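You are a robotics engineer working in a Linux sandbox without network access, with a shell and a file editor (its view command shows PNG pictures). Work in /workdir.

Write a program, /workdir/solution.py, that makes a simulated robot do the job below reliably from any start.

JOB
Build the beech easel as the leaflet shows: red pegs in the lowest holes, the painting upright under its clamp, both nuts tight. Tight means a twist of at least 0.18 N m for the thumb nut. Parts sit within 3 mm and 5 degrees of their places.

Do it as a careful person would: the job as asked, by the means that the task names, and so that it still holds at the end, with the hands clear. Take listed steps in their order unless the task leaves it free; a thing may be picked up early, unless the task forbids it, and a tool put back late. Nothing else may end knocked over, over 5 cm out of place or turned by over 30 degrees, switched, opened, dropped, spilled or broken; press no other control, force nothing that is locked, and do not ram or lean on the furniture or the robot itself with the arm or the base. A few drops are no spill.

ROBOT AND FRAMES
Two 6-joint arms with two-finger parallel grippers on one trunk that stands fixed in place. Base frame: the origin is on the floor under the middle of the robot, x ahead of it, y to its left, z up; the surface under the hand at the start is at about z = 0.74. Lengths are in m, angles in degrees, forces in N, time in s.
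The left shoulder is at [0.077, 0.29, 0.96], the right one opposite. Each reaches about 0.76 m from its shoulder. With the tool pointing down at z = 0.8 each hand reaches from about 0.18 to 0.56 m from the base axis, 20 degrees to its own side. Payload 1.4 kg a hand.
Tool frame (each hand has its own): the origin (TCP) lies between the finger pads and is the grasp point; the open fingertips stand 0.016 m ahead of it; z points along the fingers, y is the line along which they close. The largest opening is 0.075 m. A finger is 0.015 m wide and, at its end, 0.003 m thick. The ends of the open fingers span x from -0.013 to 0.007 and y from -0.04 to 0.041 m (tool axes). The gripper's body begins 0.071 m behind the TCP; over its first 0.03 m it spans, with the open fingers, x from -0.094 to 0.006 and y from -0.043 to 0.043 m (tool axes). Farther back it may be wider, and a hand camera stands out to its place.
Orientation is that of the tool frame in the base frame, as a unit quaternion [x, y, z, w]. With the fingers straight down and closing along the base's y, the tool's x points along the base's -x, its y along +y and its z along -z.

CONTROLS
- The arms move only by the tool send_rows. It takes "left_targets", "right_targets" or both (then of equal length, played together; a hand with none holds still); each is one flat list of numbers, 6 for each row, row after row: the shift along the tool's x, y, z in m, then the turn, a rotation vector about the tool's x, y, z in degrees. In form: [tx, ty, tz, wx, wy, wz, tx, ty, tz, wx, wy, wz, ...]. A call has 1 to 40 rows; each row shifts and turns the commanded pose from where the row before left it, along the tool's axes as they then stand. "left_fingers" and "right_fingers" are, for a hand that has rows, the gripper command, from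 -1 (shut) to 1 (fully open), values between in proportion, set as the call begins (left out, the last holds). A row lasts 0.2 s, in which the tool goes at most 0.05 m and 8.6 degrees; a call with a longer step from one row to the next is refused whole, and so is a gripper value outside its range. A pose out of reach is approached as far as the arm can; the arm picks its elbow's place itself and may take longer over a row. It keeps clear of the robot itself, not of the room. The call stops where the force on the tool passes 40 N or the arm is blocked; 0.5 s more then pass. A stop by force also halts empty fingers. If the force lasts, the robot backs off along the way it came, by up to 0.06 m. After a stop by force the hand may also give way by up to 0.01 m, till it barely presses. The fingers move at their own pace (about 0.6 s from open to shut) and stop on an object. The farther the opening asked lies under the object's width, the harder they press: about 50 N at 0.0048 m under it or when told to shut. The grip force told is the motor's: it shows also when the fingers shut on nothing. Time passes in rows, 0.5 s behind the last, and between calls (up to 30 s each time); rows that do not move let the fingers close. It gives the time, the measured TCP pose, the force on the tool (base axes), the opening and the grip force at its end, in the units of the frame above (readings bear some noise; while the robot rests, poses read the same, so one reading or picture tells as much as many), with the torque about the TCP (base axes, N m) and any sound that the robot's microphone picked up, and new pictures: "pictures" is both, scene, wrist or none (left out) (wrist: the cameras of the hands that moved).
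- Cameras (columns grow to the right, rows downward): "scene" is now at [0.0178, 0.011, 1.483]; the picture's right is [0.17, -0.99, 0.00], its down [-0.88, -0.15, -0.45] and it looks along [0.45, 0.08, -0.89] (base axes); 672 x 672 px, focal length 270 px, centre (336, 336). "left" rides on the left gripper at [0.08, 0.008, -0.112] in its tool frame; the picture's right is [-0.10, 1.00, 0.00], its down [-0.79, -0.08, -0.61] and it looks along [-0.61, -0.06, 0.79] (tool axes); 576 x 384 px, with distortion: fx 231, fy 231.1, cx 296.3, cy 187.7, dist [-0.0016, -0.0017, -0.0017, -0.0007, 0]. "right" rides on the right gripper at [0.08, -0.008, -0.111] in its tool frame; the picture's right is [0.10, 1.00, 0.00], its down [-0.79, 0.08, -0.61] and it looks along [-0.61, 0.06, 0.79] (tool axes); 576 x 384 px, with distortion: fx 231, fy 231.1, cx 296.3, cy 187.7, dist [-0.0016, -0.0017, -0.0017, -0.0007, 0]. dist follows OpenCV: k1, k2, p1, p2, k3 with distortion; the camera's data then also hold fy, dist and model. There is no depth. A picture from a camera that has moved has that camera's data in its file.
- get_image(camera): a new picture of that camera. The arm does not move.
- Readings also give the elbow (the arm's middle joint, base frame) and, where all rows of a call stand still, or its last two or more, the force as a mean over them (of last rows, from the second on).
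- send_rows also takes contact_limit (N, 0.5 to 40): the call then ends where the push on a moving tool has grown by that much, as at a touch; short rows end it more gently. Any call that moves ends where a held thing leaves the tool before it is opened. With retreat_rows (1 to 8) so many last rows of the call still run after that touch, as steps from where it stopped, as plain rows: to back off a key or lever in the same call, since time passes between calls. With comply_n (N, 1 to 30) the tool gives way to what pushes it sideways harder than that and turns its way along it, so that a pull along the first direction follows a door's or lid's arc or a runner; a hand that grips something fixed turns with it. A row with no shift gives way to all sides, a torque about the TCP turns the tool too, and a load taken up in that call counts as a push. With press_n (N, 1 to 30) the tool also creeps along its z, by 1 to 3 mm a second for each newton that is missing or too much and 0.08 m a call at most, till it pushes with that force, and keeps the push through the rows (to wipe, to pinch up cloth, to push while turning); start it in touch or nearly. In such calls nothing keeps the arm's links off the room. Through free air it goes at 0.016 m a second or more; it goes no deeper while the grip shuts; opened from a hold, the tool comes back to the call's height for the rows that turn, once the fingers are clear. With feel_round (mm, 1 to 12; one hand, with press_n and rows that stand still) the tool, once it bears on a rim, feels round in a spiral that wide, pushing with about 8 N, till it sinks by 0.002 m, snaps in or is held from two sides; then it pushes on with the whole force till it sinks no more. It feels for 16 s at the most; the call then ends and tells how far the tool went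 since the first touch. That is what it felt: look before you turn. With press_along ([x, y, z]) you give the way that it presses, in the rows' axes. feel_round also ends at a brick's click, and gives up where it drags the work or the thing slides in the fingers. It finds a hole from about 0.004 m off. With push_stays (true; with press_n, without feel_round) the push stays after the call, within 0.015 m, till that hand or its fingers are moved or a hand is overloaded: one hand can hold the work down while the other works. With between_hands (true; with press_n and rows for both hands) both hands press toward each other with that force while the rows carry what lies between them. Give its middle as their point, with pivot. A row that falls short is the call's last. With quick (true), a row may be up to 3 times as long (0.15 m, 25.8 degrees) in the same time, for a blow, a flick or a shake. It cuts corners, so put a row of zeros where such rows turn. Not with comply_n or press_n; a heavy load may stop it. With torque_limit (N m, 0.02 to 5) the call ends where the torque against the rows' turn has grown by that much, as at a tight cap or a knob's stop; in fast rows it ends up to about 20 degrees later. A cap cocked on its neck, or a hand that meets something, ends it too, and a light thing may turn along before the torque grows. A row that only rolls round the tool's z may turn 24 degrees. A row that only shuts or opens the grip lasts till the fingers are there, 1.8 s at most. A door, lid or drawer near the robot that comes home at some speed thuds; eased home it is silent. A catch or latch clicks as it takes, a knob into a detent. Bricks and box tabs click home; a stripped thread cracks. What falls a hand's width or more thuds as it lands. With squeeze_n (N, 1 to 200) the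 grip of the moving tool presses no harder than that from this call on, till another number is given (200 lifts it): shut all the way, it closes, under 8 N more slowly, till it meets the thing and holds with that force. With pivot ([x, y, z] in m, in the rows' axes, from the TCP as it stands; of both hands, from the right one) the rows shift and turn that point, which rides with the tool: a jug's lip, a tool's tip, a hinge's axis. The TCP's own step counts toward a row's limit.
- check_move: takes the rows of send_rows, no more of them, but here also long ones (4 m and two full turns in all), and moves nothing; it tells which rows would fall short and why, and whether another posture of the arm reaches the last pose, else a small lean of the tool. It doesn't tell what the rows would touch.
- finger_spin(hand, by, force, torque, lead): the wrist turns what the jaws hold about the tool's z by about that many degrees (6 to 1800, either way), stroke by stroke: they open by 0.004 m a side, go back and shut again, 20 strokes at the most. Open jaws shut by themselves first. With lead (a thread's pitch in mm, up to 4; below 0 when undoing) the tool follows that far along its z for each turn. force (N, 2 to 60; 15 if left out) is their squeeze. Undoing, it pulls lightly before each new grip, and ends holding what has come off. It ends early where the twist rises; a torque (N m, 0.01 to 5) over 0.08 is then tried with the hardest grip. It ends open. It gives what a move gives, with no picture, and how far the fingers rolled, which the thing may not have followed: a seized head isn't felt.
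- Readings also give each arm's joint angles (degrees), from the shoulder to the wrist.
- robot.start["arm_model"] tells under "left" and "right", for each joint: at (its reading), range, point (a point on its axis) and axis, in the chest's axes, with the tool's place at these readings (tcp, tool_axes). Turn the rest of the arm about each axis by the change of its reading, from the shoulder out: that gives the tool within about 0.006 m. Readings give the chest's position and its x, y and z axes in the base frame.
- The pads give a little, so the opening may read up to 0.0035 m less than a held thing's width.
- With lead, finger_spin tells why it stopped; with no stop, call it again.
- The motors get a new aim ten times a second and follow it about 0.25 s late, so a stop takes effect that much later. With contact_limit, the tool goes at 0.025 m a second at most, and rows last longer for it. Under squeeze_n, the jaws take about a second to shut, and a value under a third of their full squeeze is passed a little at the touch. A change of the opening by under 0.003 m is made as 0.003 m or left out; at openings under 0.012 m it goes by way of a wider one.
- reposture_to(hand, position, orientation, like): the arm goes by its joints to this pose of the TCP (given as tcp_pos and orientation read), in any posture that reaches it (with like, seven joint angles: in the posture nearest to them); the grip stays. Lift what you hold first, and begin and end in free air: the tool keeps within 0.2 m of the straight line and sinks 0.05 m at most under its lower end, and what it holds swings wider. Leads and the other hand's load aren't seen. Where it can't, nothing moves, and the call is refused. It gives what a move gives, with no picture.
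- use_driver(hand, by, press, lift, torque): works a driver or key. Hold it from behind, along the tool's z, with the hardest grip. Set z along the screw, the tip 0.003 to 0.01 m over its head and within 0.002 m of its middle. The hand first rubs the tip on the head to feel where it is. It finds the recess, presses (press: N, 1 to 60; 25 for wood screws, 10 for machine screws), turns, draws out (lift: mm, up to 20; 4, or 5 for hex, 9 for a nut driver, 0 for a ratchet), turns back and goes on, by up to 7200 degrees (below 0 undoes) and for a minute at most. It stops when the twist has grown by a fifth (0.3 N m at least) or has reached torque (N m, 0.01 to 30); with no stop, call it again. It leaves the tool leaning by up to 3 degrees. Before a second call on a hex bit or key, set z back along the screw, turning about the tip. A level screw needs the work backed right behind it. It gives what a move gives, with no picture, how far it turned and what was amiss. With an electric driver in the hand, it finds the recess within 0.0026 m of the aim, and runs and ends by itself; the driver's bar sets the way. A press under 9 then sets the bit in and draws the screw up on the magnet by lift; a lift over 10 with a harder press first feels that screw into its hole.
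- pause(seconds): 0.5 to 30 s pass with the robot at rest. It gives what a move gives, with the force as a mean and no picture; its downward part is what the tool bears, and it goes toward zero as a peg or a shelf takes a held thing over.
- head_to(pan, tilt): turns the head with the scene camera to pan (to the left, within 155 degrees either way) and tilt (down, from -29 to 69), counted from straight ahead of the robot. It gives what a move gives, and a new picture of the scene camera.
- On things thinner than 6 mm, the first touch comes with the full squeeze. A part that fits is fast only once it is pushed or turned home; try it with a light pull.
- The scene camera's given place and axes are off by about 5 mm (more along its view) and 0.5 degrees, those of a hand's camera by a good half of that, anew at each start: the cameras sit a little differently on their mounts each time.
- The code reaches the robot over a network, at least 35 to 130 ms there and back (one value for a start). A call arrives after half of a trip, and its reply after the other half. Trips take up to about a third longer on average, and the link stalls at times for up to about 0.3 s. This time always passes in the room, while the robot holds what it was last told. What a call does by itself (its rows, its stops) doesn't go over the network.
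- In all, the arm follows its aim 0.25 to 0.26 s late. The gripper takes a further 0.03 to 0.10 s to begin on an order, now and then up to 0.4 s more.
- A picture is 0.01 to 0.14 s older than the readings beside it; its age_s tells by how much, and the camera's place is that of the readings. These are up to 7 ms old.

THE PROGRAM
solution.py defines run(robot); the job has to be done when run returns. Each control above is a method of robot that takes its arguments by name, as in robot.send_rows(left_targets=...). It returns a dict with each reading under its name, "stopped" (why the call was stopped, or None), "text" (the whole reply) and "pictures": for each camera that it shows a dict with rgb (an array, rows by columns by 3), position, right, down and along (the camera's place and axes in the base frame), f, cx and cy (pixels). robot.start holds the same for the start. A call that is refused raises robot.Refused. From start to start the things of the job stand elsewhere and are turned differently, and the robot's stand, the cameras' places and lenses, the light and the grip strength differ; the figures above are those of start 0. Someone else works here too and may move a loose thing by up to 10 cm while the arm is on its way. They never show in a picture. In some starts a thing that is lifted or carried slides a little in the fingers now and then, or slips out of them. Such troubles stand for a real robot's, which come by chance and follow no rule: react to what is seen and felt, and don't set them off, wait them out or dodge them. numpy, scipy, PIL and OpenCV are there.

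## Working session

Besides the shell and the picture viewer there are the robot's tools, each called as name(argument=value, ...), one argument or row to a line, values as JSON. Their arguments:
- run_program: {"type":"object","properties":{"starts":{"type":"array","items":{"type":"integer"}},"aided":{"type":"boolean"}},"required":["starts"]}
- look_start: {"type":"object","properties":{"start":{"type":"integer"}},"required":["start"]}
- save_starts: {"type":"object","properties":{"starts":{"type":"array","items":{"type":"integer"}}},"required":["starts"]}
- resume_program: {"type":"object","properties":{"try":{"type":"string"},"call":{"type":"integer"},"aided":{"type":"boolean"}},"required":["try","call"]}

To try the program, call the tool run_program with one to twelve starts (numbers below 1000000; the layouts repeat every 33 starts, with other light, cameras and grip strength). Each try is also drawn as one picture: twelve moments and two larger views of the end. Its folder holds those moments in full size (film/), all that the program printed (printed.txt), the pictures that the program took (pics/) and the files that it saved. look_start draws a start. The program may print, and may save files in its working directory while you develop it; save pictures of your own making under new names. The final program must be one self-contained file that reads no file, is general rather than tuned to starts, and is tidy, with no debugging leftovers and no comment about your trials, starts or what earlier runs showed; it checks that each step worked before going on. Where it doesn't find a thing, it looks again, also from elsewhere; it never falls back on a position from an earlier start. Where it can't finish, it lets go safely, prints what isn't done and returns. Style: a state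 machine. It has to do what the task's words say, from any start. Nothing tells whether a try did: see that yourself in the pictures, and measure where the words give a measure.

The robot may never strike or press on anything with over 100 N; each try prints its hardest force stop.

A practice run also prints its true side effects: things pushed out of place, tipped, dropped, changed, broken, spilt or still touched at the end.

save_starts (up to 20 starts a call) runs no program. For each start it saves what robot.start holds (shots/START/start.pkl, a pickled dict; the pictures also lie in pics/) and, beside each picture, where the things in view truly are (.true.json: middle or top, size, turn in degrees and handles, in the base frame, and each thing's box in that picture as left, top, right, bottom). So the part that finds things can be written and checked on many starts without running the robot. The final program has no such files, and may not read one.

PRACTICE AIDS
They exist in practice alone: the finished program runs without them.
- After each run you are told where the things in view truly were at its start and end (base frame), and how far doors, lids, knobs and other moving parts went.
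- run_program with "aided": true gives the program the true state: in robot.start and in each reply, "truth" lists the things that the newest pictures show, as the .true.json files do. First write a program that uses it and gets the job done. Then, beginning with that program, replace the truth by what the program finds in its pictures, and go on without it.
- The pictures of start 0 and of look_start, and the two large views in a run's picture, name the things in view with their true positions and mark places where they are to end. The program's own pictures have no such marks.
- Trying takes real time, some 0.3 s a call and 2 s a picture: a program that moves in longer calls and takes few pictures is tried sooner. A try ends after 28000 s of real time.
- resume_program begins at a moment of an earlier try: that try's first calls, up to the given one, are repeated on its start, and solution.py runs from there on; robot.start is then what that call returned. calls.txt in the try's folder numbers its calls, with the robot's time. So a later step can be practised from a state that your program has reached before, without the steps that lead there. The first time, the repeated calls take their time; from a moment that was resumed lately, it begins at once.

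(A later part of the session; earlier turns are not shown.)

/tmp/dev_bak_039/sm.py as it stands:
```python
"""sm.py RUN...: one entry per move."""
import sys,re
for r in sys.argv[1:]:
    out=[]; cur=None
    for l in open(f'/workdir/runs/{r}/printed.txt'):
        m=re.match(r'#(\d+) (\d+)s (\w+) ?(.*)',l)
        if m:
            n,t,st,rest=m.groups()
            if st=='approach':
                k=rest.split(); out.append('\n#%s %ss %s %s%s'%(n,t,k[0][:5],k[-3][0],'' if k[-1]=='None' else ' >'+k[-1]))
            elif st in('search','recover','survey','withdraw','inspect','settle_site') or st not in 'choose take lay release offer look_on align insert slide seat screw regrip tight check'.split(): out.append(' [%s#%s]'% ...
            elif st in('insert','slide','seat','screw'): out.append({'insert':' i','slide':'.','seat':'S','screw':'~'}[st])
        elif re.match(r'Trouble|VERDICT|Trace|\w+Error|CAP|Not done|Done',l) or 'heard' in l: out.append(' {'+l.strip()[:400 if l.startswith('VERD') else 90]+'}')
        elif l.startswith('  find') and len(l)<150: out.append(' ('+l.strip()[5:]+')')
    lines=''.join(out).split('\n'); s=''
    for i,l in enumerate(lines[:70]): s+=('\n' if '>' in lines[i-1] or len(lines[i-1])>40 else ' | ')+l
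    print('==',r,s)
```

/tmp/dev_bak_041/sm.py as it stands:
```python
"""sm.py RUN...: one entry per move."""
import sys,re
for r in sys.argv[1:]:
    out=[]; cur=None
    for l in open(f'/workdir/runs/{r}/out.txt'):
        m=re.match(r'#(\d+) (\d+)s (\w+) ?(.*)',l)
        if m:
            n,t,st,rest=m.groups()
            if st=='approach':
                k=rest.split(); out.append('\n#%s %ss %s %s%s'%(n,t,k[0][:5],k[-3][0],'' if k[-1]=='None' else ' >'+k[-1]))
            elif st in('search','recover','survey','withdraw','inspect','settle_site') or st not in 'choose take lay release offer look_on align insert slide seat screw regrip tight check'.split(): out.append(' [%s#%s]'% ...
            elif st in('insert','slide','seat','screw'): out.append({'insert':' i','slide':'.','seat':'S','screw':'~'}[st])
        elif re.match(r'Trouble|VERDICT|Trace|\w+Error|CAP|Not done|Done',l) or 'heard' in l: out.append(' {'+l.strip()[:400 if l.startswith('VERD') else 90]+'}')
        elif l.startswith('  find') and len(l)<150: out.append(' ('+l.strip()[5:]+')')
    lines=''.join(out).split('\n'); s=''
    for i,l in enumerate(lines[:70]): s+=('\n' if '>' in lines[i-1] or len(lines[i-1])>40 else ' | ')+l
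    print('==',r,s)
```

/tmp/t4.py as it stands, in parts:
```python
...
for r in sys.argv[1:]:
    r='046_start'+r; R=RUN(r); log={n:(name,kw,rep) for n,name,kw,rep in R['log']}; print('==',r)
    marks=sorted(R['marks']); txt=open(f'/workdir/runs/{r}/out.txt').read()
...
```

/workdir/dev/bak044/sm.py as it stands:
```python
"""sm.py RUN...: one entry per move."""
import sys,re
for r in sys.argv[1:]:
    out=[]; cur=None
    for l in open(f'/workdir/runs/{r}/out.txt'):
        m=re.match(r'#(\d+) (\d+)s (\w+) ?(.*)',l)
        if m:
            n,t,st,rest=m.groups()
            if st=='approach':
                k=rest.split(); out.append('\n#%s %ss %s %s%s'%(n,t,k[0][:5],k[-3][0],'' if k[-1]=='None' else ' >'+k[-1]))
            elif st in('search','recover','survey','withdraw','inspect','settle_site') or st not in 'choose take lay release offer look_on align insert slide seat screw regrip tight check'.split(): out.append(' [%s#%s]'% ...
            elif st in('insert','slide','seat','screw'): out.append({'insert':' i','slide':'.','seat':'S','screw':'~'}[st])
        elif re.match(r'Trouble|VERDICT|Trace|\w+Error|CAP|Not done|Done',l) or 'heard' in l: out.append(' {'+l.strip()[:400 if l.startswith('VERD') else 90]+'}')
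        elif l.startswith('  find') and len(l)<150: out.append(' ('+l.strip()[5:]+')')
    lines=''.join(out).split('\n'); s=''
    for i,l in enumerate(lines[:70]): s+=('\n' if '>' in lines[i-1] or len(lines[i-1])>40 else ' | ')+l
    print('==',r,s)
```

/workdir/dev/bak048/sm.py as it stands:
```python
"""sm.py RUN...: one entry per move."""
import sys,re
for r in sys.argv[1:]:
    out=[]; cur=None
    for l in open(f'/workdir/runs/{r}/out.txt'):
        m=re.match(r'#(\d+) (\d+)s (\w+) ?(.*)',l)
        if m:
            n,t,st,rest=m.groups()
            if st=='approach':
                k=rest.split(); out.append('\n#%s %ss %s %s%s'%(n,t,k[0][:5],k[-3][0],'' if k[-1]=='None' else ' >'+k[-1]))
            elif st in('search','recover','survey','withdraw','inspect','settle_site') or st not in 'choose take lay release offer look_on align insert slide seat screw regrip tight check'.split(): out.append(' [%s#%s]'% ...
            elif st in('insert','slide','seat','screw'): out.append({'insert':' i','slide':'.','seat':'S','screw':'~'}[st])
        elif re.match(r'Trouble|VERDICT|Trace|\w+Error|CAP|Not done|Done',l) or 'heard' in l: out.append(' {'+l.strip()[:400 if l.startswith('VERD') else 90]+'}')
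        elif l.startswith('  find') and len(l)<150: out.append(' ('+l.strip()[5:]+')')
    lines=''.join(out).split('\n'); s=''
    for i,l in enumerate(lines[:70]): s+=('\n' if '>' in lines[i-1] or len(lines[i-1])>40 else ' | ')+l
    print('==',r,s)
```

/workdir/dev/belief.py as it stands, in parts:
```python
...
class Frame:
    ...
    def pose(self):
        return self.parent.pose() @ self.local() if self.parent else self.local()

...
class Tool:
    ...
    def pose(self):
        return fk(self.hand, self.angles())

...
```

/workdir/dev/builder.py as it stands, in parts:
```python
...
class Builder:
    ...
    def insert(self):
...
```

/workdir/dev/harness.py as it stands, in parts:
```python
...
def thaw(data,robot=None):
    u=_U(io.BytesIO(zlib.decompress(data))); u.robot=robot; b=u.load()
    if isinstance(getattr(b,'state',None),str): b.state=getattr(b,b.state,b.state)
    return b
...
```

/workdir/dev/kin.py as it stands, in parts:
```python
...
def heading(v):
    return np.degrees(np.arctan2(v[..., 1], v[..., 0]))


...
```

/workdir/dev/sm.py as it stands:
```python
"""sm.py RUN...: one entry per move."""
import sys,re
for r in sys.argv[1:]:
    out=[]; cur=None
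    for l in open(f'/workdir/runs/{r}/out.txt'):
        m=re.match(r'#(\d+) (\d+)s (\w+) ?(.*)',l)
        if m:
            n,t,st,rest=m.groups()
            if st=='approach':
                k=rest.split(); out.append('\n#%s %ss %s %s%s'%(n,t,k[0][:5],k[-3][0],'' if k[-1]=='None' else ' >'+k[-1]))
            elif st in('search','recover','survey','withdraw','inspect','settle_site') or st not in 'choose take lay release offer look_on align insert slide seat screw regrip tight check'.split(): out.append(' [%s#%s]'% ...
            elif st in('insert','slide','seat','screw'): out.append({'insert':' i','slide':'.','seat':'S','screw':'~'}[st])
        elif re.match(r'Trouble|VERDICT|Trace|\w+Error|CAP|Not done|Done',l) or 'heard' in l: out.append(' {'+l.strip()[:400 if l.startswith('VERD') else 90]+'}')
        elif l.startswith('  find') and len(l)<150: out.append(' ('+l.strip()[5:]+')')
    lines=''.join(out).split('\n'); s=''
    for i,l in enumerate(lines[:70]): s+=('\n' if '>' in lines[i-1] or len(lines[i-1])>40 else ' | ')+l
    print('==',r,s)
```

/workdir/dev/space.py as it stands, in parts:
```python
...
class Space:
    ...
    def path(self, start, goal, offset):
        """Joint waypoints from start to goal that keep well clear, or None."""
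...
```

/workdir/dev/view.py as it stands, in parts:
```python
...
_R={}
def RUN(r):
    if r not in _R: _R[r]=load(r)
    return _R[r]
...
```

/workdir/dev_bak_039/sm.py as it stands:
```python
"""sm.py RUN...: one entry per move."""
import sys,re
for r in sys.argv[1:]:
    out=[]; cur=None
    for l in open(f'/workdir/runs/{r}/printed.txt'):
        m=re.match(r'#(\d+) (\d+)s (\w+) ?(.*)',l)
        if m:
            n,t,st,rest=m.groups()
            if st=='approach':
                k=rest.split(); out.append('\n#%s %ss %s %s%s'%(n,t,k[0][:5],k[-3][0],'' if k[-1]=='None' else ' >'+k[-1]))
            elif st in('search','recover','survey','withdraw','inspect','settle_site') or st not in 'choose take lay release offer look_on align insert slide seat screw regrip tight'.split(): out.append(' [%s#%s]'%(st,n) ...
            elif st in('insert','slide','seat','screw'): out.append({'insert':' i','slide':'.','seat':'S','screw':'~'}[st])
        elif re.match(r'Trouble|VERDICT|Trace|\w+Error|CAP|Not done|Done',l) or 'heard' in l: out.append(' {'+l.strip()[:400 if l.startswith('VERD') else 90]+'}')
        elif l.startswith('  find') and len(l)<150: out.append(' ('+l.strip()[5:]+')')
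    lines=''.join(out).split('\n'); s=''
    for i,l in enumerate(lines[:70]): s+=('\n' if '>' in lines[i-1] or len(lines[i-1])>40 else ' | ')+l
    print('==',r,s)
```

```bash
cd /workdir/dev; cat > /tmp/t15.py <<'EOF'
import sys; sys.path.insert(0,'/workdir/dev')
from t_hist import *
from view import _R
import glob,os
for d in sorted(glob.glob('/workdir/runs/%s_start*'%sys.argv[1])):
    r=os.path.basename(d); R=RUN(r); M=R['marks']; keys=list(M); out=[]; site=None
    for i,k in enumerate(keys):
        if k[1]=='choose' and i and keys[i-1][1] in('check','poke'):
            b=thaw(M[k]); S=b.world.sill.pose(); site=b.planner.site
            if b.move is None: continue
            d=(S[:2,3]-site[:2,3])*1000; y=(heading(S[:3,0])-heading(site[:3,0])+180)%360-180
            out.append('%s%s:%.0f,%.0f,%.0f'%(b.move.part.kind.name[:2] if keys[i-1][1]=='check' else 'P',b.move.seat,*d,y))
    print(r[9:],site[:2,3],'%.0f'%heading(site[:3,0]),' '.join(o for o in out if o[0]!='P'))
    del _R[r]
EOF
python3 /tmp/t15.py 048; sed -n '184,292p' planner.py
```

```text
33 [ 0.453 -0.172] -40 fo0:-6,-18,1 fo1:-9,-30,-1 di0:-1,-7,-1 up0:-3,-9,1 up1:-1,-7,2 pe1:-1,-7,2 pe0:-0,-8,2 le0:-0,-8,2 pa0:-0,-8,1 cl0:-1,-8,2 he0:-0,-8,2 nu0:3,-4,-2 nu1:7,-3,-2 cu0:42,-38,-9
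37 [ 0.453 -0.172] -40 fo0:-3,-14,-0 fo1:-9,-17,-1 di0:2,-4,-1 up0:-3,-7,2 up1:8,13,16 pe0:7,13,16
38 [ 0.453 -0.172] -40 fo0:-2,-3,0 fo1:-6,-9,-1 di0:1,-5,-0 up0:2,-3,0 up1:3,1,2 pe1:6,5,5 pe0:6,6,4 le0:6,6,4 pa0:6,7,4 cl0:6,7,4 he0:7,7,4 nu0:8,9,4 nu1:13,12,1 cu0:18,18,-1
45 [ 0.453 -0.172] -40 fo0:-7,-4,1 fo1:-14,-12,-2 di0:-5,-4,-1 up0:-4,-5,-1 up1:-2,-4,0 pe1:-1,-3,1 pe0:1,-4,-1 le0:2,-4,-1 pa0:1,-5,-1 cl0:2,-5,-1
46 [ 0.453 -0.172] -40 fo0:-4,-8,0 fo1:-9,-10,-1 di0:4,-6,-1 up0:3,-5,-1 up1:5,-3,0 pe0:5,-1,-1 le0:26,59,27
47 [ 0.453 -0.172] -40 fo0:-6,-10,1 fo1:-13,-15,-1 di0:-3,-9,-1 up0:-5,-10,-0
48 [ 0.453 -0.172] -40 fo0:-7,-7,1 fo1:-12,-15,-2 di0:-4,-5,-1 up0:-6,-5,0 up1:-6,-4,2 pe1:-6,-3,2 pe0:-4,-3,1 le0:-3,-2,1 pa0:-4,-3,1 cl0:-5,-4,1 he0:-4,-4,1 nu0:-3,-3,1
50 [ 0.453 -0.172] -40 fo0:-0,-16,1 fo1:-2,-21,-1 di0:2,-6,-0 up0:-1,-8,1 up1:0,-6,3 pe1:2,-6,3 pe0:2,-5,3 le0:3,-5,3 pa0:3,-5,3 cl0:2,-6,3 he0:3,-5,3 nu0:5,-4,2 nu1:9,-2,3
51 [ 0.453 -0.172] -40 fo0:-3,-9,1 fo1:-8,-36,-5 di0:-2,-6,-1 up0:-2,-6,-1 up1:-1,-5,0 pe1:19,25,7 pe0:19,27,7 le0:19,28,7 pa0:19,28,7 cl0:20,29,7 he0:19,28,7 nu0:24,32,3 nu1:28,37,3 cu0:36,49,1
53 [ 0.453 -0.172] -40 fo0:-8,-9,-0 fo1:-11,-21,-1 di0:-1,-2,-0 up0:-3,-2,0 up1:-1,-1,2 pe1:-2,-1,3 pe0:-1,0,2 le0:-2,0,2 pa0:-2,0,2 cl0:-2,0,1 he0:-1,0,2 nu0:-1,0,1 nu1:13,-14,11 cu0:18,-8,7
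54 [ 0.453 -0.172] -40 fo0:-4,-12,1 fo1:-8,-17,-0 di0:-3,-7,0 up0:-2,-6,0 up1:-1,-5,2 pe1:-0,-5,2 pe0:0,-5,1 le0:1,-4,1 pa0:1,-4,1 cl0:0,-5,1 he0:1,-3,1 nu0:3,-3,1 nu1:10,0,-2 cu0:20,8,-2
56 [ 0.453 -0.172] -40 fo0:-7,-9,-0 fo1:-19,-19,-4 di0:-3,-3,-0 up0:-5,-6,2 up1:-5,-4,3 pe1:-6,-4,3 pe0:-5,-2,2 le0:-5,-1,2 pa0:-5,-2,2 cl0:-7,-3,2 he0:-5,-2,2 nu0:-4,-1,1 nu1:0,3,3 cu0:10,18,5
    def choose_site(self):
        """Finds where the easel is best built: every seat within easy reach, few loose parts in the way."""
        x, y, yaw = [a.ravel() for a in np.meshgrid(np.arange(0.25, 0.56, 0.01), np.arange(-0.42, 0.43, 0.02),
                                                    np.arange(0, 360, 10.0))]
        sites = shift(x, y, TABLE_Z) @ rz(yaw) @ shift(y=-POSTS_Y * MM)
        outline = apply(sites, np.vstack([corners(box.ravel()) for box in self.FOOTPRINT]))
        sites = sites[self.world.table_room(outline).min(1) > 0.018]
        fetch = {(kind, hand): self.fetch_cost(kind, hand) for kind in ORDER for hand in HANDS}
        cost = sum(np.minimum(*[risk(self.rough_fit(kind, seat, hand, sites)) + fetch[kind, hand] for hand in HANDS])
                   for kind in ORDER for seat in range(len(kind.seats)))
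        cost += sum(np.minimum(*[risk(self.rough_poke(seat, hand, sites)) for hand in HANDS]) for seat in (0, 1))
        sites, cost = sites[np.argsort(cost)[:1500]], np.sort(cost)[:1500]
        area = Obstacles().add(SAME, self.FOOTPRINT)
        crowding = sum(0.4 * (area.clearance(carried(inv(sites) @ part.pose(), part_balls(part.kind, 0.03))) < self.ELBOW_ROOM)
                       for part in self.world.parts[1:])
        afar = np.maximum(*[norm(apply(sites, Y * POSTS_Y * MM)[:, :2] - SHOULDER[hand][:2]) for hand in HANDS])
        crowding += np.square(np.maximum(afar - 0.64, 0) / 0.08)
        rated = []
        for k in np.argsort(cost + crowding):
            if all(np.dot(gap(sites[k], site), [30, 0.06]) > 1 for _, site in rated):
                self.site = sites[k]
                rated.append(((self.site_cost(fetch) + cost[k]) / 2 + crowding[k], self.site))
            if np.isfinite([total for total, _ in rated]).sum() > 7 or len(rated) > 60:
                break
        total, site = min(rated, key=lambda rating: rating[0], default=(np.inf, None))
        self.site = site if np.isfinite(total) else None
        return self.site is not None

    def fetch_cost(self, kind, hand):
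        """The cost of having the other hand pass on those parts of a kind that lie too far off."""
        far = [self.picks(part, hand, self.obstacles(self.loose()))[0].min() > 3 for part in self.loose(kind)]
        return np.mean(far) * (4.0 if kind is self.world.sill.kind else 0.5)

    def rough_fit(self, kind, seat, hand, sites):
        fittings = fittings_of(kind.name, upward_axis(kind.rest), seat, hand)
        some = best_few(fittings.cost, 60, 5.0)
        ways, cost = fittings.poses[some], fittings.cost[some]
        return self.tabled(hand, sites, ways[:, 2], lambda easel: self.arm_cost(kind, seat, hand, easel, ways) + cost)

    def rough_poke(self, seat, hand, sites):
        ways, cost = pokes_of('peg', seat, hand)
        return self.tabled(hand, sites, ways[:, 1], lambda easel: reach_cost(hand, easel @ ways, self.offset(hand)) + cost)

    @staticmethod
    def tabled(hand, sites, poses, costs):
        """The least cost of working in one of some poses at many sites, allowing for a little drift.

        The arm's share comes from a table by distance and turn as seen from the shoulder.
        """
        shoulder, distances, turns = SHOULDER[hand] * [1, 1, 0], np.arange(0.16, 0.67, 0.02), np.arange(-180, 181, 10.0)
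        grid = at(shoulder) @ shift(distances[:, None], 0, TABLE_Z) @ rz(turns) @ shift(y=-POSTS_Y * MM)
        table = RegularGridInterpolator((distances, turns), np.minimum(costs(grid[:, :, None, None]), 20), 'linear', False, 20)
        posts = apply(sites, Y * POSTS_Y * MM) - shoulder
        turn = (heading(sites[:, :3, 0]) - heading(posts) + 180) % 360 - 180
        ahead, index = np.unique(np.round(shift(y=-sites[:, 1, 3]) @ sites, 6), axis=0, return_inverse=True)
        body = body_cost(hand, (ahead[:, None] @ poses).reshape(-1, 4, 4)).reshape(len(ahead), -1)[index.ravel()]
        here, *drifted = [(table((norm(posts[:, :2]) + out, np.clip(turn + round, -180, 180))) + body).min(1)
                          for out, round in ((0, 0), (-0.016, 0), (0.016, 0), (0, -5), (0, 5))]
        return (here + np.max(drifted, 0)) / 2

    def site_cost(self, fetch):
        obstacles = self.obstacles_then(ORDER[-1], self.loose())
        total = sum(min(risk(self.pokes(KINDS['peg'], seat, hand, obstacles)[1].min()) for hand in HANDS) for seat in (0, 1))
        for kind in sorted(ORDER, key=lambda kind: kind.name not in ('peg', 'ledge', 'upright')):
            obstacles = self.obstacles_then(kind, self.loose())
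            for seat in range(len(kind.seats)) if np.isfinite(total) else ():
                total += min(risk(self.fits(kind, upward_axis(kind.rest), seat, hand, obstacles, 25)[1].min(initial=np.inf))
                             + fetch[kind, hand] for hand in HANDS)
        return total

    def way_home(self, hand):
        """The tool's pose that takes the easel, held by a part, back to its site; None if that is needless or not free."""
        now, area = self.world.tools[hand].pose(), Obstacles().add(self.site, self.FOOTPRINT)
        home = self.site @ inv(self.easel()) @ now
        room = min([FAR] + [area.clearance(carried(part.pose()[None], part_balls(part.kind)))[0] for part in self.loose()])
        drifted = (np.array(gap(self.site, self.easel())) > (0.008, 3)).any()
        return home if drifted and room > 0.012 and reach_cost(hand, line(now, home, 0.01), self.offset(hand)) < 8 else None

    # -------- where the free hand looks on from

    def vantage(self, hand, points, busy, blind):
        """Joint angles from which a hand's camera sees some points well, and from another side than the other does.

        Along `blind`, if that is a direction, the other camera tells nothing.
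        """
        world = self.world
        azimuth, elevation, away, roll = [a.ravel() for a in np.meshgrid(
            np.arange(0, 360, 12.0), (12, 24, 36, 50), (0.17, 0.2, 0.24, 0.29, 0.35, 0.42), (-70, -35, 0, 35, 70))]
        eyes = at(points.mean(0)) @ rz(azimuth) @ rx(90 + elevation) @ shift(z=-away) @ rz(roll) @ rx(-18)
        q = ik(hand, eyes @ inv(world.cameras[hand].local()))
        keep = joint_margin(q - self.offset(hand)) > 5
        q, eyes = q[keep], eyes[keep, :3, 3]
        things = [thing[:2] for thing in world.scenery()]

        def sharpness(eye):
            sight = points - eye
            clear = cast(things, eye, unit(sight))[0] > norm(sight) - 0.002
            on_way = eye + sight[:, None] * np.linspace(0, 1, 12)[:, None]
            clear &= Space.apart(np.pad(on_way, ((0, 0), (0, 0), (0, 1))), limbs) > 0.01
            across = np.eye(3) - 0.98 * unit(sight)[:, :, None] * unit(sight)[:, None]
            return across * (np.where(clear, 1, 0.15) / np.square(norm(sight)))[:, None, None]

        limbs = arm_balls(link_frames(OTHER[hand], world.tools[OTHER[hand]].angles()))
        sighted = np.eye(3) - 0.95 * np.outer(blind, blind)
        first = sighted @ sharpness(world.cameras[OTHER[hand]].pose()[:3, 3]) @ sighted
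        free = Space(hand, world.opening[hand], self.obstacles(), other=busy).clearance(q) > 0.022
        doubt = [np.trace(np.linalg.inv(first + sharpness(eye)), axis1=1, axis2=2).sum()
                 * (1 + (norm(eye - world.cameras[hand].pose()[:3, 3]) < 0.06)) for eye in eyes[free]]
        return q[free][np.argmin(doubt)] if doubt else None
```

```bash
cd /workdir/dev; cat /tmp/t4.py | head -30; sed -i 's/046_start/048_start/' /tmp/t4.py; python3 /tmp/t4.py 33 38 50 51 53 54 56 2>&1 | cut -c1-190
```

```text
import sys; sys.path.insert(0,'/workdir/dev')
from view import *
import view,re
def state(truth,E):
    S=[t for t in truth if t['name']=='easel upright' and t['centre'][2]>0.85]; o={}
    for t in truth:
        if t['name']=='ledge peg' and 0.775<t['centre'][2]<0.797 and S:
            u=min(S,key=lambda u:norm(np.subtract(u['centre'],t['centre'])[:2])); d=norm(np.subtract(t['centre'],u['centre'])[:2])*1000-9
            if d<25: o[int(apply(inv(E),u['centre'])[0]>0)]=(d,apply(inv(E),u['centre'])*1000,t['centre'][2])
    return o
for r in sys.argv[1:]:
    r='046_start'+r; R=RUN(r); log={n:(name,kw,rep) for n,name,kw,rep in R['log']}; print('==',r)
    marks=sorted(R['marks']); txt=open(f'/workdir/runs/{r}/out.txt').read()
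    for (n,s),(n2,s2) in zip(marks,marks[1:]):
        if s!='poke': continue
        B=thaw(R['marks'][n,s]); E=B.socket(); m=B.move
        seq=[state(log[k][2]['truth'],E).get(m.seat) for k in range(n,n2+1) if k in log and log[k][2].get('truth')]
        seq=[x for x in seq if x]
        notes=[l.split('tip')[1] for l in txt.split('\n') if l.startswith('   poke #') and n<int(l.split('#')[1].split()[0])<=n2]
        Rt=(m.target@m.grasp.poses)[:3,:3]
        if seq: print(n,m.hand[0],m.seat,'left',B.pokes_left.get(m.part),'out',' '.join('%.1f'%x[0] for x in seq),'| post moved',(seq[-1][1]-seq[0][1]).round(0)[:2],'|',notes[-1] if notes else '','| z',Rt[:,2].round(1),'x',Rt[:,0].round(1))
    view._R.clear()
== 048_start33
602 r 0 left 3 out 3.8 3.8 3.8 4.6 5.2 6.0 4.6 | post moved [-1.  1.] |  [ 0.1 -1.   0.6] out 0.0  F [-1.  0. -1.] | z [ 0.   1.  -0.3] x [ 0.5 -0.2 -0.8]
668 r 0 left 3 out 4.6 4.6 4.6 4.5 4.5 4.5 4.5 | post moved [1. 6.] |  [ 1.4 -4.   1.6] out 3.4  F [ 1. -2. -0.] | z [ 0.2  0.9 -0.5] x [-1.   0.2 -0. ]
683 r 0 left 2 out 4.5 4.5 4.5 4.5 3.0 3.7 0.9 0.9 0.9 | post moved [-0.  4.] |  [0.2 1.9 6.1] out 0.0 BRACED F [ 0. -4.  1.] | z [ 0.2  0.9 -0.5] x [-1.   0.2 -0. ]
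696 r 1 left 3 out 0.4 0.4 0.4 0.2 0.2 0.2 0.2 | post moved [1. 4.] |  [-0.7 -0.4  2. ] out 0.2  F [ 0. -2.  0.] | z [ 0.   0.9 -0.3] x [-1.  0. -0.]
865 r 0 left 3 out 3.8 3.8 3.8 3.8 3.8 4.5 0.9 0.9 0.9 | post moved [0. 3.] |  [ 1.  -0.9  1.6] out 0.5  F [-1. -0.  1.] | z [ 0.   0.8 -0.6] x [-1.  0. -0.]
882 r 0 left 2 out 0.9 0.9 0.9 0.9 1.6 1.6 3.0 -0.5 0.2 0.2 0.2 | post moved [0. 0.] |  [-1.8  0.6  1.7] out 0.0 BRACED F [-2. -4. -1.] | z [ 0.   0.8 -0.6] x [-1.  0. -0.]
897 r 1 left 3 out 0.2 0.2 0.2 0.2 0.2 0.2 0.2 | post moved [0. 1.] |  [-2.2 -0.4  1.2] out 0.1  F [-0. -2. -0.] | z [ 0.   0.9 -0.3] x [-1.  0. -0.]
1165 r 1 left 3 out -3.3 -3.3 -3.3 -3.3 -3.3 -1.9 0.9 0.9 0.9 | post moved [-0.  6.] |  [-0.   0.5  0.4] out 0.0  F [ 1. -2. -1.] | z [ 0.   1.  -0.3] x [-1.  0. -0.]
== 048_start38
699 r 0 left 3 out 1.0 1.0 1.0 1.0 1.8 1.8 1.0 | post moved [-0.  0.] |  [-1.1 -0.5  0.4] out 0.0  F [-0. -1.  0.] | z [ 0.   0.9 -0.3] x [-0.7 -0.2 -0.7]
748 r 1 left 3 out -0.4 -0.4 -0.4 -0.4 -0.4 -0.4 -0.4 | post moved [-0.  2.] |  [-0.9  0.4  1.6] out 0.0  F [ 0. -1. -1.] | z [ 0.2  1.  -0.3] x [-1.   0.2 -0. ]
757 r 0 left 3 out 1.0 1.0 1.0 1.0 1.8 0.4 0.4 0.2 | post moved [-0.  2.] |  [2.4 0.7 3.3] out 0.0  F [-0. -1.  0.] | z [ 0.2  0.9 -0.5] x [-1.   0.2 -0. ]
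943 r 1 left 3 out -0.4 -0.4 -0.4 -0.4 -0.4 -0.4 -0.4 -0.4 | post moved [-0.  2.] |  [0.  0.7 1.5] out 0.0  F [-0. -1. -1.] | z [ 0.2  1.  -0.3] x [-1.   0.2 -0. ]
953 r 0 left 3 out 4.6 4.6 4.6 4.6 3.8 3.8 3.8 | post moved [0. 5.] |  [ 1.5 -2.4  1.4] out 2.4  F [-1. -2. -1.] | z [ 0.2  0.9 -0.5] x [-1.   0.2 -0. ]
968 r 0 left 2 out 3.8 3.8 3.8 3.8 3.8 3.8 3.8 3.0 3.0 0.9 0.9 0.9 | post moved [0. 1.] |  [-1.1  2.5  4.8] out 0.0 BRACED F [-1. -6. -1.] | z [ 0.2  0.9 -0.5] x [-1.   0.2 -0. ]
1188 r 1 left 3 out 1.0 1.0 1.0 1.0 1.0 -0.4 -0.4 -0.4 | post moved [0. 1.] |  [-2.3  0.1  2.3] out 1.2  F [-1. -1. -0.] | z [ 0.   0.9 -0.3] x [-1.  0. -0.]
1198 r 0 left 3 out 4.5 4.5 4.5 4.6 4.5 4.5 4.5 | post moved [0. 6.] |  [ 0.3 -3.7  3.8] out 0.3  F [-0. -1. -1.] | z [ 0.2  0.9 -0.5] x [-1.   0.2 -0. ]
1213 r 0 left 2 out 4.5 4.5 4.5 4.5 4.5 2.3 1.6 -0.5 -0.5 -0.5 | post moved [-1.  2.] |  [-2.9  1.4  4.2] out 0.0 BRACED F [ 0. -4. -2.] | z [ 0.2  0.9 -0.5] x [-1.   0.2 -0. ]
== 048_start50
707 r 0 left 3 out 0.4 0.4 0.4 3.2 3.2 3.2 1.0 | post moved [1. 1.] |  [ 0.9 -2.2 -0.5] out 0.0  F [-1. -0.  0.] | z [ 0.   0.9 -0.3] x [-0.7 -0.2 -0.7]
759 r 0 left 3 out 1.0 1.0 1.0 1.0 1.0 0.4 0.4 0.4 | post moved [-0.  2.] |  [0.9 1.4 0. ] out 0.0  F [-0. -1. -0.] | z [ 0.2  0.9 -0.5] x [-1.   0.2 -0. ]
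769 r 1 left 3 out 1.0 1.0 1.0 1.0 0.4 0.4 0.4 | post moved [-0.  2.] |  [-0.1  0.2  3. ] out 0.0  F [-1. -1. -0.] | z [ 0.2  1.  -0.3] x [-1.   0.2 -0. ]
940 r 0 left 3 out 3.8 3.8 3.8 3.8 3.8 4.5 1.6 1.0 0.2 | post moved [0. 1.] |  [-0.3  0.1  2.1] out 0.0  F [ 0. -3.  0.] | z [ 0.2  0.9 -0.5] x [-1.   0.2 -0. ]
951 r 1 left 3 out 4.5 4.5 4.5 4.5 3.8 0.2 0.2 0.2 | post moved [-0.  4.] |  [-2.   0.3  3.3] out 0.0  F [ 0. -2.  0.] | z [ 0.2  1.  -0.3] x [-1.   0.2 -0. ]
1144 r 0 left 3 out 4.5 4.5 4.5 4.5 3.8 4.5 3.7 3.7 | post moved [-0.  5.] |  [ 1.4 -3.   1.4] out 0.0  F [-1. -2. -0.] | z [ 0.2  0.9 -0.5] x [-1.   0.2 -0. ]
1160 r 0 left 2 out 3.7 4.5 4.5 3.7 2.4 1.6 0.2 0.2 0.2 | post moved [0. 0.] |  [-6.5  2.1 -0.7] out 0.0 BRACED F [-1. -5.  0.] | z [ 0.2  0.9 -0.5] x [-1.   0.2 -0. ]
1173 r 1 left 3 out 4.5 4.5 4.5 4.5 4.5 4.5 5.2 4.6 4.6 4.6 | post moved [-1.  7.] |  [-0.6 -4.8  0.7] out 3.4  F [-0. -2. -0.] | z [ 0.2  1.  -0.3] x [-1.   0.2 -0. ]
1191 r 1 left 2 out 4.6 5.2 5.2 5.2 4.6 2.4 3.0 0.2 0.2 0.2 | post moved [0. 1.] |  [-1.8  1.1  5.7] out 0.0 BRACED F [ 0. -6. -0.] | z [ 0.2  1.  -0.3] x [-1.   0.2 -0. ]
== 048_start51
495 r 1 left 3 out 11.0 11.0 5.4 1.8 2.7 2.7 0.4 | post moved [1. 3.] |  [-2.7  0.7  2.4] out 0.0  F [-0. -1. -1.] | z [ 0.   0.9 -0.3] x [-1.  0. -0.]
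713 r 0 left 3 out 0.4 0.4 0.4 1.8 1.8 1.8 1.3 | post moved [0. 1.] |  [1.  0.4 0.2] out 0.0  F [ 0. -1.  0.] | z [ 0.   0.9 -0.4] x [-0.9 -0.2 -0.5]
754 r 1 left 3 out 1.8 1.8 1.8 1.8 0.4 -0.1 -0.1 0.4 | post moved [-0.  2.] |  [-0.8  0.   1.5] out 0.0  F [ 0. -2. -1.] | z [ 0.   0.9 -0.3] x [-1.  0. -0.]
764 r 0 left 3 out 1.8 1.8 1.8 1.8 1.3 -0.4 -0.4 1.0 | post moved [1. 3.] |  [-1.8  0.6 -0.2] out 0.0  F [-1. -1. -0.] | z [ 0.2  0.9 -0.5] x [-1.   0.2 -0. ]
959 r 1 left 3 out 5.4 5.4 5.4 5.4 6.0 2.7 3.2 1.8 | post moved [-0.  4.] |  [-1.7 -2.5  1.1] out 0.2  F [ 0. -1. -0.] | z [ 0.   1.  -0.3] x [-1.  0. -0.]
975 r 1 left 2 out 1.8 1.8 2.7 2.4 3.2 3.2 0.2 0.2 0.2 | post moved [1. 1.] |  [0.2 1.  2.2] out 0.4 BRACED F [ 1. -6. -2.] | z [ 0.   1.  -0.3] x [-1.  0. -0.]
988 r 0 left 3 out 6.0 6.0 6.0 6.0 6.0 5.2 2.4 2.4 2.4 | post moved [-0.  4.] |  [-1.8 -2.1  0.5] out 1.0  F [-0. -2. -1.] | z [ 0.2  0.9 -0.5] x [-1.   0.2 -0. ]
1005 r 0 left 2 out 3.0 3.8 3.8 3.8 3.8 2.4 3.2 0.4 0.4 0.4 | post moved [-0.  2.] |  [-7.4  2.6  4.6] out 0.0 BRACED F [-1. -4.  1.] | z [ 0.2  0.9 -0.5] x [-1.   0.2 -0. ]
1258 r 1 left 3 out 9.6 9.6 8.8 8.8 9.6 9.6 9.6 8.2 8.2 7.4 | post moved [-0. 10.] |  [-0.6 -7.7  1.8] out 0.1  F [-1. -2. -1.] | z [ 0.   1.  -0.3] x [-1.  0. -0.]
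1276 r 1 left 2 out 7.4 7.4 8.8 8.2 2.7 2.7 -0.4 0.4 0.4 | post moved [-1.  1.] |  [0.8 1.3 4.1] out 0.0 BRACED F [ 0. -6. -0.] | z [ 0.   1.  -0.3] x [-1.  0. -0.]
1289 r 0 left 3 out 9.4 9.4 9.9 9.9 9.9 9.9 9.0 9.6 8.8 8.8 | post moved [ 0. 12.] |  [ 2.4 -8.5  1.8] out 0.2  F [-0. -1. -1.] | z [ 0.2  0.9 -0.5] x [-1.   0.2 -0. ]
1307 r 0 left 2 out 8.8 8.8 8.8 8.8 8.2 2.4 1.6 0.2 0.2 0.2 | post moved [-1.  3.] |  [-2.1  1.4  5. ] out 0.0 BRACED F [ 1. -4. -0.] | z [ 0.2  0.9 -0.5] x [-1.   0.2 -0. ]
== 048_start53
600 r 0 left 3 out 0.4 0.4 0.4 -0.4 1.0 1.0 0.4 | post moved [-0.  0.] |  [-3.1 -0.6 -1. ] out 0.0  F [-0. -1. -0.] | z [ 0.   0.9 -0.3] x [ 0.9 -0.2 -0.5]
650 r 0 left 3 out 0.4 0.4 0.4 1.0 0.4 0.4 -0.4 | post moved [0. 1.] |  [-0.4  0.5  3.1] out 0.0  F [ 0. -2. -0.] | z [ 0.2  0.9 -0.5] x [-1.   0.2 -0. ]
659 r 1 left 3 out 0.4 0.4 0.4 0.4 0.4 0.4 0.4 0.4 | post moved [0. 1.] |  [-1.4 -0.2  1.6] out 0.0  F [-0. -2.  0.] | z [ 0.   0.9 -0.3] x [-1.  0. -0.]
827 r 0 left 3 out 4.6 4.6 4.6 4.6 4.6 4.6 0.2 0.2 0.2 | post moved [0. 3.] |  [ 1.4 -0.4  3.3] out 0.0  F [-1. -1.  0.] | z [ 0.2  0.9 -0.5] x [-1.   0.2 -0. ]
838 r 1 left 3 out 1.0 1.0 1.0 1.0 1.0 0.4 0.4 0.4 | post moved [-1.  2.] |  [-1.5  0.1  1.7] out 0.0  F [-0. -2. -1.] | z [ 0.   0.9 -0.3] x [-1.  0. -0.]
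1071 r 0 left 3 out 7.1 7.1 5.8 5.8 5.8 6.3 5.4 5.4 5.4 | post moved [-0.  7.] |  [ 1.  -4.8  0.9] out 0.0  F [-1. -0. -2.] | z [ 0.3  0.9 -0.3] x [-0.9  0.2 -0.2]
1088 r 0 left 2 out 5.4 6.3 6.3 5.4 2.4 2.4 0.2 1.0 1.0 | post moved [0. 4.] |  [-5.8  0.4  4.8] out 0.0 BRACED F [-1. -5. -1.] | z [ 0.2  0.9 -0.5] x [-1.   0.2 -0. ]
1101 r 1 left 3 out 0.4 0.4 0.4 0.4 0.4 0.4 0.4 0.4 0.4 -0.4 | post moved [0. 1.] |  [-0.6 -0.6  0.7] out 0.3  F [ 1. -2. -1.] | z [ 0.2  1.  -0.3] x [-1.   0.2 -0. ]
== 048_start54
591 r 0 left 3 out -0.4 -0.4 -0.4 1.0 1.8 1.8 0.4 | post moved [-1.  1.] |  [-1.5  0.3 -0.7] out 0.0  F [-0. -1. -0.] | z [ 0.   0.8 -0.6] x [-1.  0. -0.]
640 r 1 left 3 out 0.2 0.2 0.2 1.0 -0.4 -0.4 -0.4 | post moved [-0.  2.] |  [0.7 0.2 4.3] out 0.0  F [ 0. -1.  1.] | z [ 0.   0.9 -0.3] x [-1.  0. -0.]
649 r 0 left 3 out 1.0 1.0 1.0 1.0 1.0 1.0 1.0 0.2 | post moved [1. 2.] |  [1.  0.5 3.4] out 0.0  F [-0. -1.  1.] | z [ 0.2  0.9 -0.5] x [-1.   0.2 -0. ]
814 r 1 left 3 out 1.0 1.0 1.0 1.0 1.0 0.2 0.2 0.2 | post moved [0. 3.] |  [-0.7  1.2  2.7] out 0.0  F [-1. -2. -1.] | z [ 0.   0.9 -0.3] x [-1.  0. -0.]
824 r 0 left 3 out 6.6 6.6 6.6 6.6 6.6 6.6 5.2 2.3 2.3 2.3 | post moved [0. 6.] |  [ 1.9 -2.3  4.4] out 0.2  F [ 0. -2.  0.] | z [ 0.2  0.9 -0.5] x [-1.   0.2 -0. ]
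842 r 0 left 2 out 2.3 2.3 3.0 2.3 2.3 2.3 -0.5 -0.5 -0.5 | post moved [-1.  1.] |  [-2.1  2.3  5. ] out 0.0 BRACED F [-1. -5. -1.] | z [ 0.2  0.9 -0.5] x [-1.   0.2 -0. ]
1048 r 1 left 3 out 0.2 0.2 0.2 0.2 1.0 1.0 0.2 | post moved [0. 3.] |  [-0.3  0.2  1.8] out 0.0  F [ 1. -1. -1.] | z [ 0.   0.9 -0.3] x [-1.  0. -0.]
1057 r 0 left 3 out 5.9 5.9 5.9 5.9 5.9 5.9 5.9 5.9 5.9 | post moved [-0.  8.] |  [ 1.  -5.3  3.1] out 0.1  F [-1. -2.  1.] | z [ 0.2  0.9 -0.5] x [-1.   0.2 -0. ]
1074 r 0 left 2 out 5.9 5.9 5.9 5.9 5.9 5.9 2.3 0.9 -0.5 -0.5 -0.5 | post moved [-1.  1.] |  [0.9 0.8 3. ] out 0.0 BRACED F [-1. -5. -1.] | z [ 0.   0.8 -0.6] x [-1.  0. -0.]
== 048_start56
715 r 0 left 3 out 0.2 0.2 0.2 1.0 2.7 2.7 1.0 | post moved [-1.  1.] |  [1.1 0.4 1.6] out 0.0  F [ 0. -1.  0.] | z [ 0.   0.9 -0.5] x [-1.  -0.1 -0.2]
775 r 0 left 3 out 1.0 1.0 1.0 1.0 -0.4 -0.4 -0.4 | post moved [0. 1.] |  [-0.2  0.4  2.4] out 0.0  F [ 1. -1. -1.] | z [ 0.2  0.9 -0.5] x [-1.   0.2 -0. ]
784 r 1 left 3 out 1.0 1.0 1.0 1.0 0.4 0.4 0.4 | post moved [-0.  2.] |  [-0.9  0.4  2.1] out 0.0  F [-1. -1. -0.] | z [ 0.2  1.  -0.3] x [-1.   0.2 -0. ]
962 r 0 left 2 out 6.6 6.6 7.3 7.3 6.6 6.6 5.1 2.3 3.0 0.2 0.9 0.9 | post moved [1. 1.] |  [ 0.8  2.5 -3.1] out 0.0 BRACED F [ 1. -3. -3.] | z [ 0.2  0.9 -0.5] x [-1.   0.2 -0. ]
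978 r 1 left 3 out 10.1 10.1 10.2 10.2 9.6 6.6 6.6 6.6 | post moved [-1. 10.] |  [-2.9 -6.7  2.9] out 0.0  F [-1. -1. -1.] | z [ 0.2  1.  -0.3] x [-1.   0.2 -0. ]
994 r 1 left 2 out 6.6 6.6 6.6 6.0 3.2 3.2 -0.4 0.2 0.2 | post moved [-0.  2.] |  [-0.7  0.9  4.2] out 0.5 BRACED F [ 0. -6. -0.] | z [ 0.2  1.  -0.3] x [-1.   0.2 -0. ]
1217 r 0 left 3 out 8.8 8.8 8.8 9.4 8.8 8.8 8.7 8.0 8.0 8.0 | post moved [-1. 13.] |  [ 3.3 -7.9  4.4] out 0.1  F [ 0. -1. -0.] | z [ 0.2  0.9 -0.5] x [-1.   0.2 -0. ]
1235 r 0 left 2 out 8.0 7.3 7.3 7.3 8.0 1.6 0.9 0.2 0.2 0.2 | post moved [0. 0.] |  [-1.7  0.5 -2.5] out 0.0 BRACED F [-1. -3. -3.] | z [ 0.   0.8 -0.6] x [-1.  0. -0.]
1249 r 1 left 3 out 10.8 10.8 10.1 10.1 10.1 9.4 9.4 9.4 9.4 | post moved [ 1. 13.] |  [ -5.  -10.    3.6] out 0.0  F [-1. -0. -1.] | z [ 0.   0.9 -0.3] x [-1.  0. -0.]
1266 r 1 left 2 out 9.4 9.4 9.4 9.6 3.2 3.2 -0.4 0.2 0.2 | post moved [1. 4.] |  [-0.6  0.6  6.8] out 0.0 BRACED F [ 1. -6. -1.] | z [ 0.2  1.  -0.3] x [-1.   0.2 -0. ]
```

```bash
cd /workdir; awk '/^#10[7-9][0-9] /{f=1} /^#1180 /{exit} f' runs/048_start33/out.txt | cut -c1-170 | grep -v "turn #\|regrip\|screw" | tail -n 62 | head -64
```

```text
#1096 2734s release nut right seat 1
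  look#1099 nut:0.78 err [0.2 0.6 0.6] sill [-1. -6. -0.]
#1099 2739s check nut right seat 1
  eye2#1100 nut:0.49 err [0.3 0.4 0.7] sill [-1. -6. -0.]
#1100 2739s choose 
#1100 2739s tend nut right seat 1
  #1104 stopped in row 8 (right hand): the held thing left the tool; the commanded pose is now the measured one
Trouble: the right arm stopped: stopped in row 8 (right hand): the held thing left the tool; the commanded pose is now the measured one.
#1104 2755s recover peg right seat 0
#1106 2757s search 
  look#1108  
#1108 2765s choose 
#1108 2765s tend 
  look#1110 clam:0.35 err [-0.6  3.9  1. ] sill [-13.  -2.  -0.]
#1111 2777s brace peg right seat 0
  eye2#1114 peg:0.25 err [-1.   3.   1.1] sill [-7. -9. -0.]
  eye2#1115 upri:0.37 peg:0.31 err [-0.8  3.1  1. ] sill [-6. -9. -0.]
  #1117 stopped in row 8 (left hand): the arm was blocked (hand on something outside); the commanded pose is now the measured one
Trouble: the left arm stopped: stopped in row 8 (left hand): the arm was blocked (hand on something outside); the commanded pose is now the measured one.
#1117 2801s recover peg right seat 0
#1124 2818s search 
  look#1126  
#1126 2826s choose 
#1126 2826s tend 
  look#1128 clam:0.39 err [-0.5 -1.1  0.8] sill [-6. -4. -0.]
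#1129 2838s brace peg right seat 0
  eye2#1132 peg:0.60 clam:0.32 err [-0.6  1.7  0.7] sill [-3. -7. -0.]
  eye2#1133 peg:0.52 err [-0.5  1.6  0.6] sill [-3. -7. -0.]
  #1135 stopped in row 7 (left hand): the arm was blocked (hand on something outside); the commanded pose is now the measured one
Trouble: the left arm stopped: stopped in row 7 (left hand): the arm was blocked (hand on something outside); the commanded pose is now the measured one.
#1135 2860s recover peg right seat 0
#1142 2877s search 
  look#1144  
#1144 2885s choose 
#1144 2885s tend 
  look#1146 peg:0.11 err [-0.5  1.5  0.5] sill [-3. -7. -0.]
#1147 2897s brace peg right seat 0
  eye2#1150  err [-0.5  1.5  0.5] sill [-3. -7. -0.]
  eye2#1151  err [-0.5  1.4  0.5] sill [-3. -7. -0.]
  #1153 stopped in row 7 (left hand): the arm was blocked (hand on something outside); the commanded pose is now the measured one
Trouble: the left arm stopped: stopped in row 7 (left hand): the arm was blocked (hand on something outside); the commanded pose is now the measured one.
#1153 2917s recover peg right seat 0
#1160 2934s search 
  look#1162  
#1162 2942s choose 
#1162 2942s tend 
  look#1164 peg:0.39 pain:0.34 err [-0.7 -0.9 -0.3] sill [-3. -8. -0.]
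#1165 2952s poke peg right seat 1
  look#1166 peg:0.35 pain:0.39 err [-1.1 -1.1 -0.3] sill [-3. -8. -0.]
   poke #1169 tip [ 0.2 -6.3 -0.2] out 0.3  F [ 0.  0. -1.]
  look#1171 peg:0.19 err [ 0.2 -1.4 -0.2] sill [-3. -7. -0.]
   poke #1171 tip [-0.   0.5  0.4] out 0.0  F [ 1. -2. -1.]
  look#1173 peg:0.31 pain:0.31 clam:0.09 err [-0.1 -0.5 -0.2] sill [-3. -7. -0.]
#1173 2973s choose 
#1173 2973s approach cup right seat 0
  look#1174 cup:0.53 err [-4.4 -1.7  0.5] sill [-3. -7. -0.]
  look#1175 cup:0.63 err [-3.6 -2.2  0.5] sill [-1. -8. -0.]
#1175 2986s take cup right seat 0
  settle 2.8 1.0 [ 0.5  0.6 -0.4 -0.1  0.3 -0.1]
  look#1179 cup:0.62 err [-3.4 -0.6  0.9] sill [-2. -8. -0.]
#1179 2995s offer cup right seat 0
  look#1180 cup:0.52 err [-1.9  3.6 -1.5] sill [-2. -8. -0.]
```

```bash
cd /workdir; python3 dev/sm.py 048_start48 | tail -n 4 | cut -c1-1200;  python3 dev/sm.py 048_start50 | tail -n 5 | cut -c1-900; python3 dev/sm.py 048_start56 | grep -n "paint\|clamp" | cut -c1-600
```

```text
#877 2315s nut r >1 i [withdraw#898] i [withdraw#914] i {Trouble: the right arm cannot reach there.} [recover#919] [put_down#922] {Trouble: the right arm cannot reach there.} [recover#922] [put_down#923]
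#928 2456s nut r >1 i [withdraw#951] i [withdraw#965] i [withdraw#983] {Trouble: the right arm cannot reach there.} [recover#983] [put_down#986] {Trouble: the right arm cannot reach there.} [recover#986] [put_down#987]
#992 2600s nut r >1 i~~ {#1030 heard: thud}~ {Trouble: the nut is not on its stud.} [recover#1032] [recheck#1036] [search#1037] (scene nut:0.95@[ 0.46 -0.35] up[0 1 0] cup:0.86@[ 0.41 -0.39] up[0 0 1])
#1039 2712s nut r | #1040 2720s nut r >1 {#1050 heard: thud | stopped in row 11 (right hand): the held thing left the tool; the comm} {Trouble: the right arm stopped: stopped in row 11 (right hand): the held thing left the to} {VERDICT foot 0,0,0 | foot 0,0,0 | dipp 0,1,1 | upri 1,0,1 | upri 1,0,-1 | peg 1,-2,-1 | ledg 0,0,0 | pain 0,0,-1 | clam 1,0,0 t2 | head 1,0,0 | nut 0,-1,-1}
#714 1857s head l | #728 1902s head r >0 i.S [tend#753] [poke#759] [tend#766] [poke#769]
#775 2039s nut r >0 i~~~~~~~~~~~~~~~~ [tend#935] [poke#940] [tend#948] [poke#951]
#958 2469s nut r >1 i~~~~~~~~~~~~~~~~~~~ [tend#1138] [poke#1144] [tend#1151] [brace#1154] [poke#1160] [tend#1168] [poke#1173] [tend#1182] [brace#1185] [poke#1191]
#1202 3077s cup r >0 {#1209 heard: thud | stopped in row 12 (right hand): the held thing left the tool; the comm} {Trouble: the right arm stopped: stopped in row 12 (right hand): the held thing left the to} [recover#1209] [search#1211] (scene cup:LOST) (right cup:LOST) (right cup:LOST) (right cup:LOST) (right cup:LOST) (right cup:LOST) (right cup:LOST) (left cup:LOST) (right cup:LOST) (left cup:LOST) (left cup:LOST) (left cup:0.61@[ 0.49 -0.14] up[0 0 1])
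#1227 3201s cup l | #1228 3209s cup l | #1229 3219s cup l [rake#1231] [search#1236] (scene cup:LOST) (right cup:LOST) (left cup:LOST) (right cup:LOST) (left cup:LOST) (left cup:LOST) (right cup:LOST) (right cup:LOST) (left cup:LOST) (right cup:LOST) (right cup:LOST) (left cup:LOST) (left cup:LOST) (right cup:LOST) (left cup:LOST) (left cup:LOST) (left cup:LOST) {Trouble: the cup is not to be seen.} [recover#1263] [search#1265] (scene cup:LOST) (right cup:LOST) (left cup:LOST) (right cup:LOST) (left cup:LOST) (left cup:LOST) (right cup:LOST) (right cup:LOST) (left cup:LOST) (right cup:LOST) (right cup:LOST) (left cup:LOST) (left cup:LOST) (right cup:LOST) (left cup:LOST) (left cup:LOST) (left cup:LOST) {Trouble: the cup is not to be seen.} {VERDICT foot -1,0,0 | foot -1,1,0 | dipp -2,1,1 | upri -2,0,-1 | upri -1,0,-1 | ledg -1,1,0 | pain -2,0,-1 | clam -1,1,0 | head 0,0,0 | nut -1,0,-1 | 
12:#611 1504s paint l | #624 1544s paint r >0 i.S
13:#659 1635s clamp r | #671 1669s clamp r >0 i i...S [tend#710] [poke#715]
```

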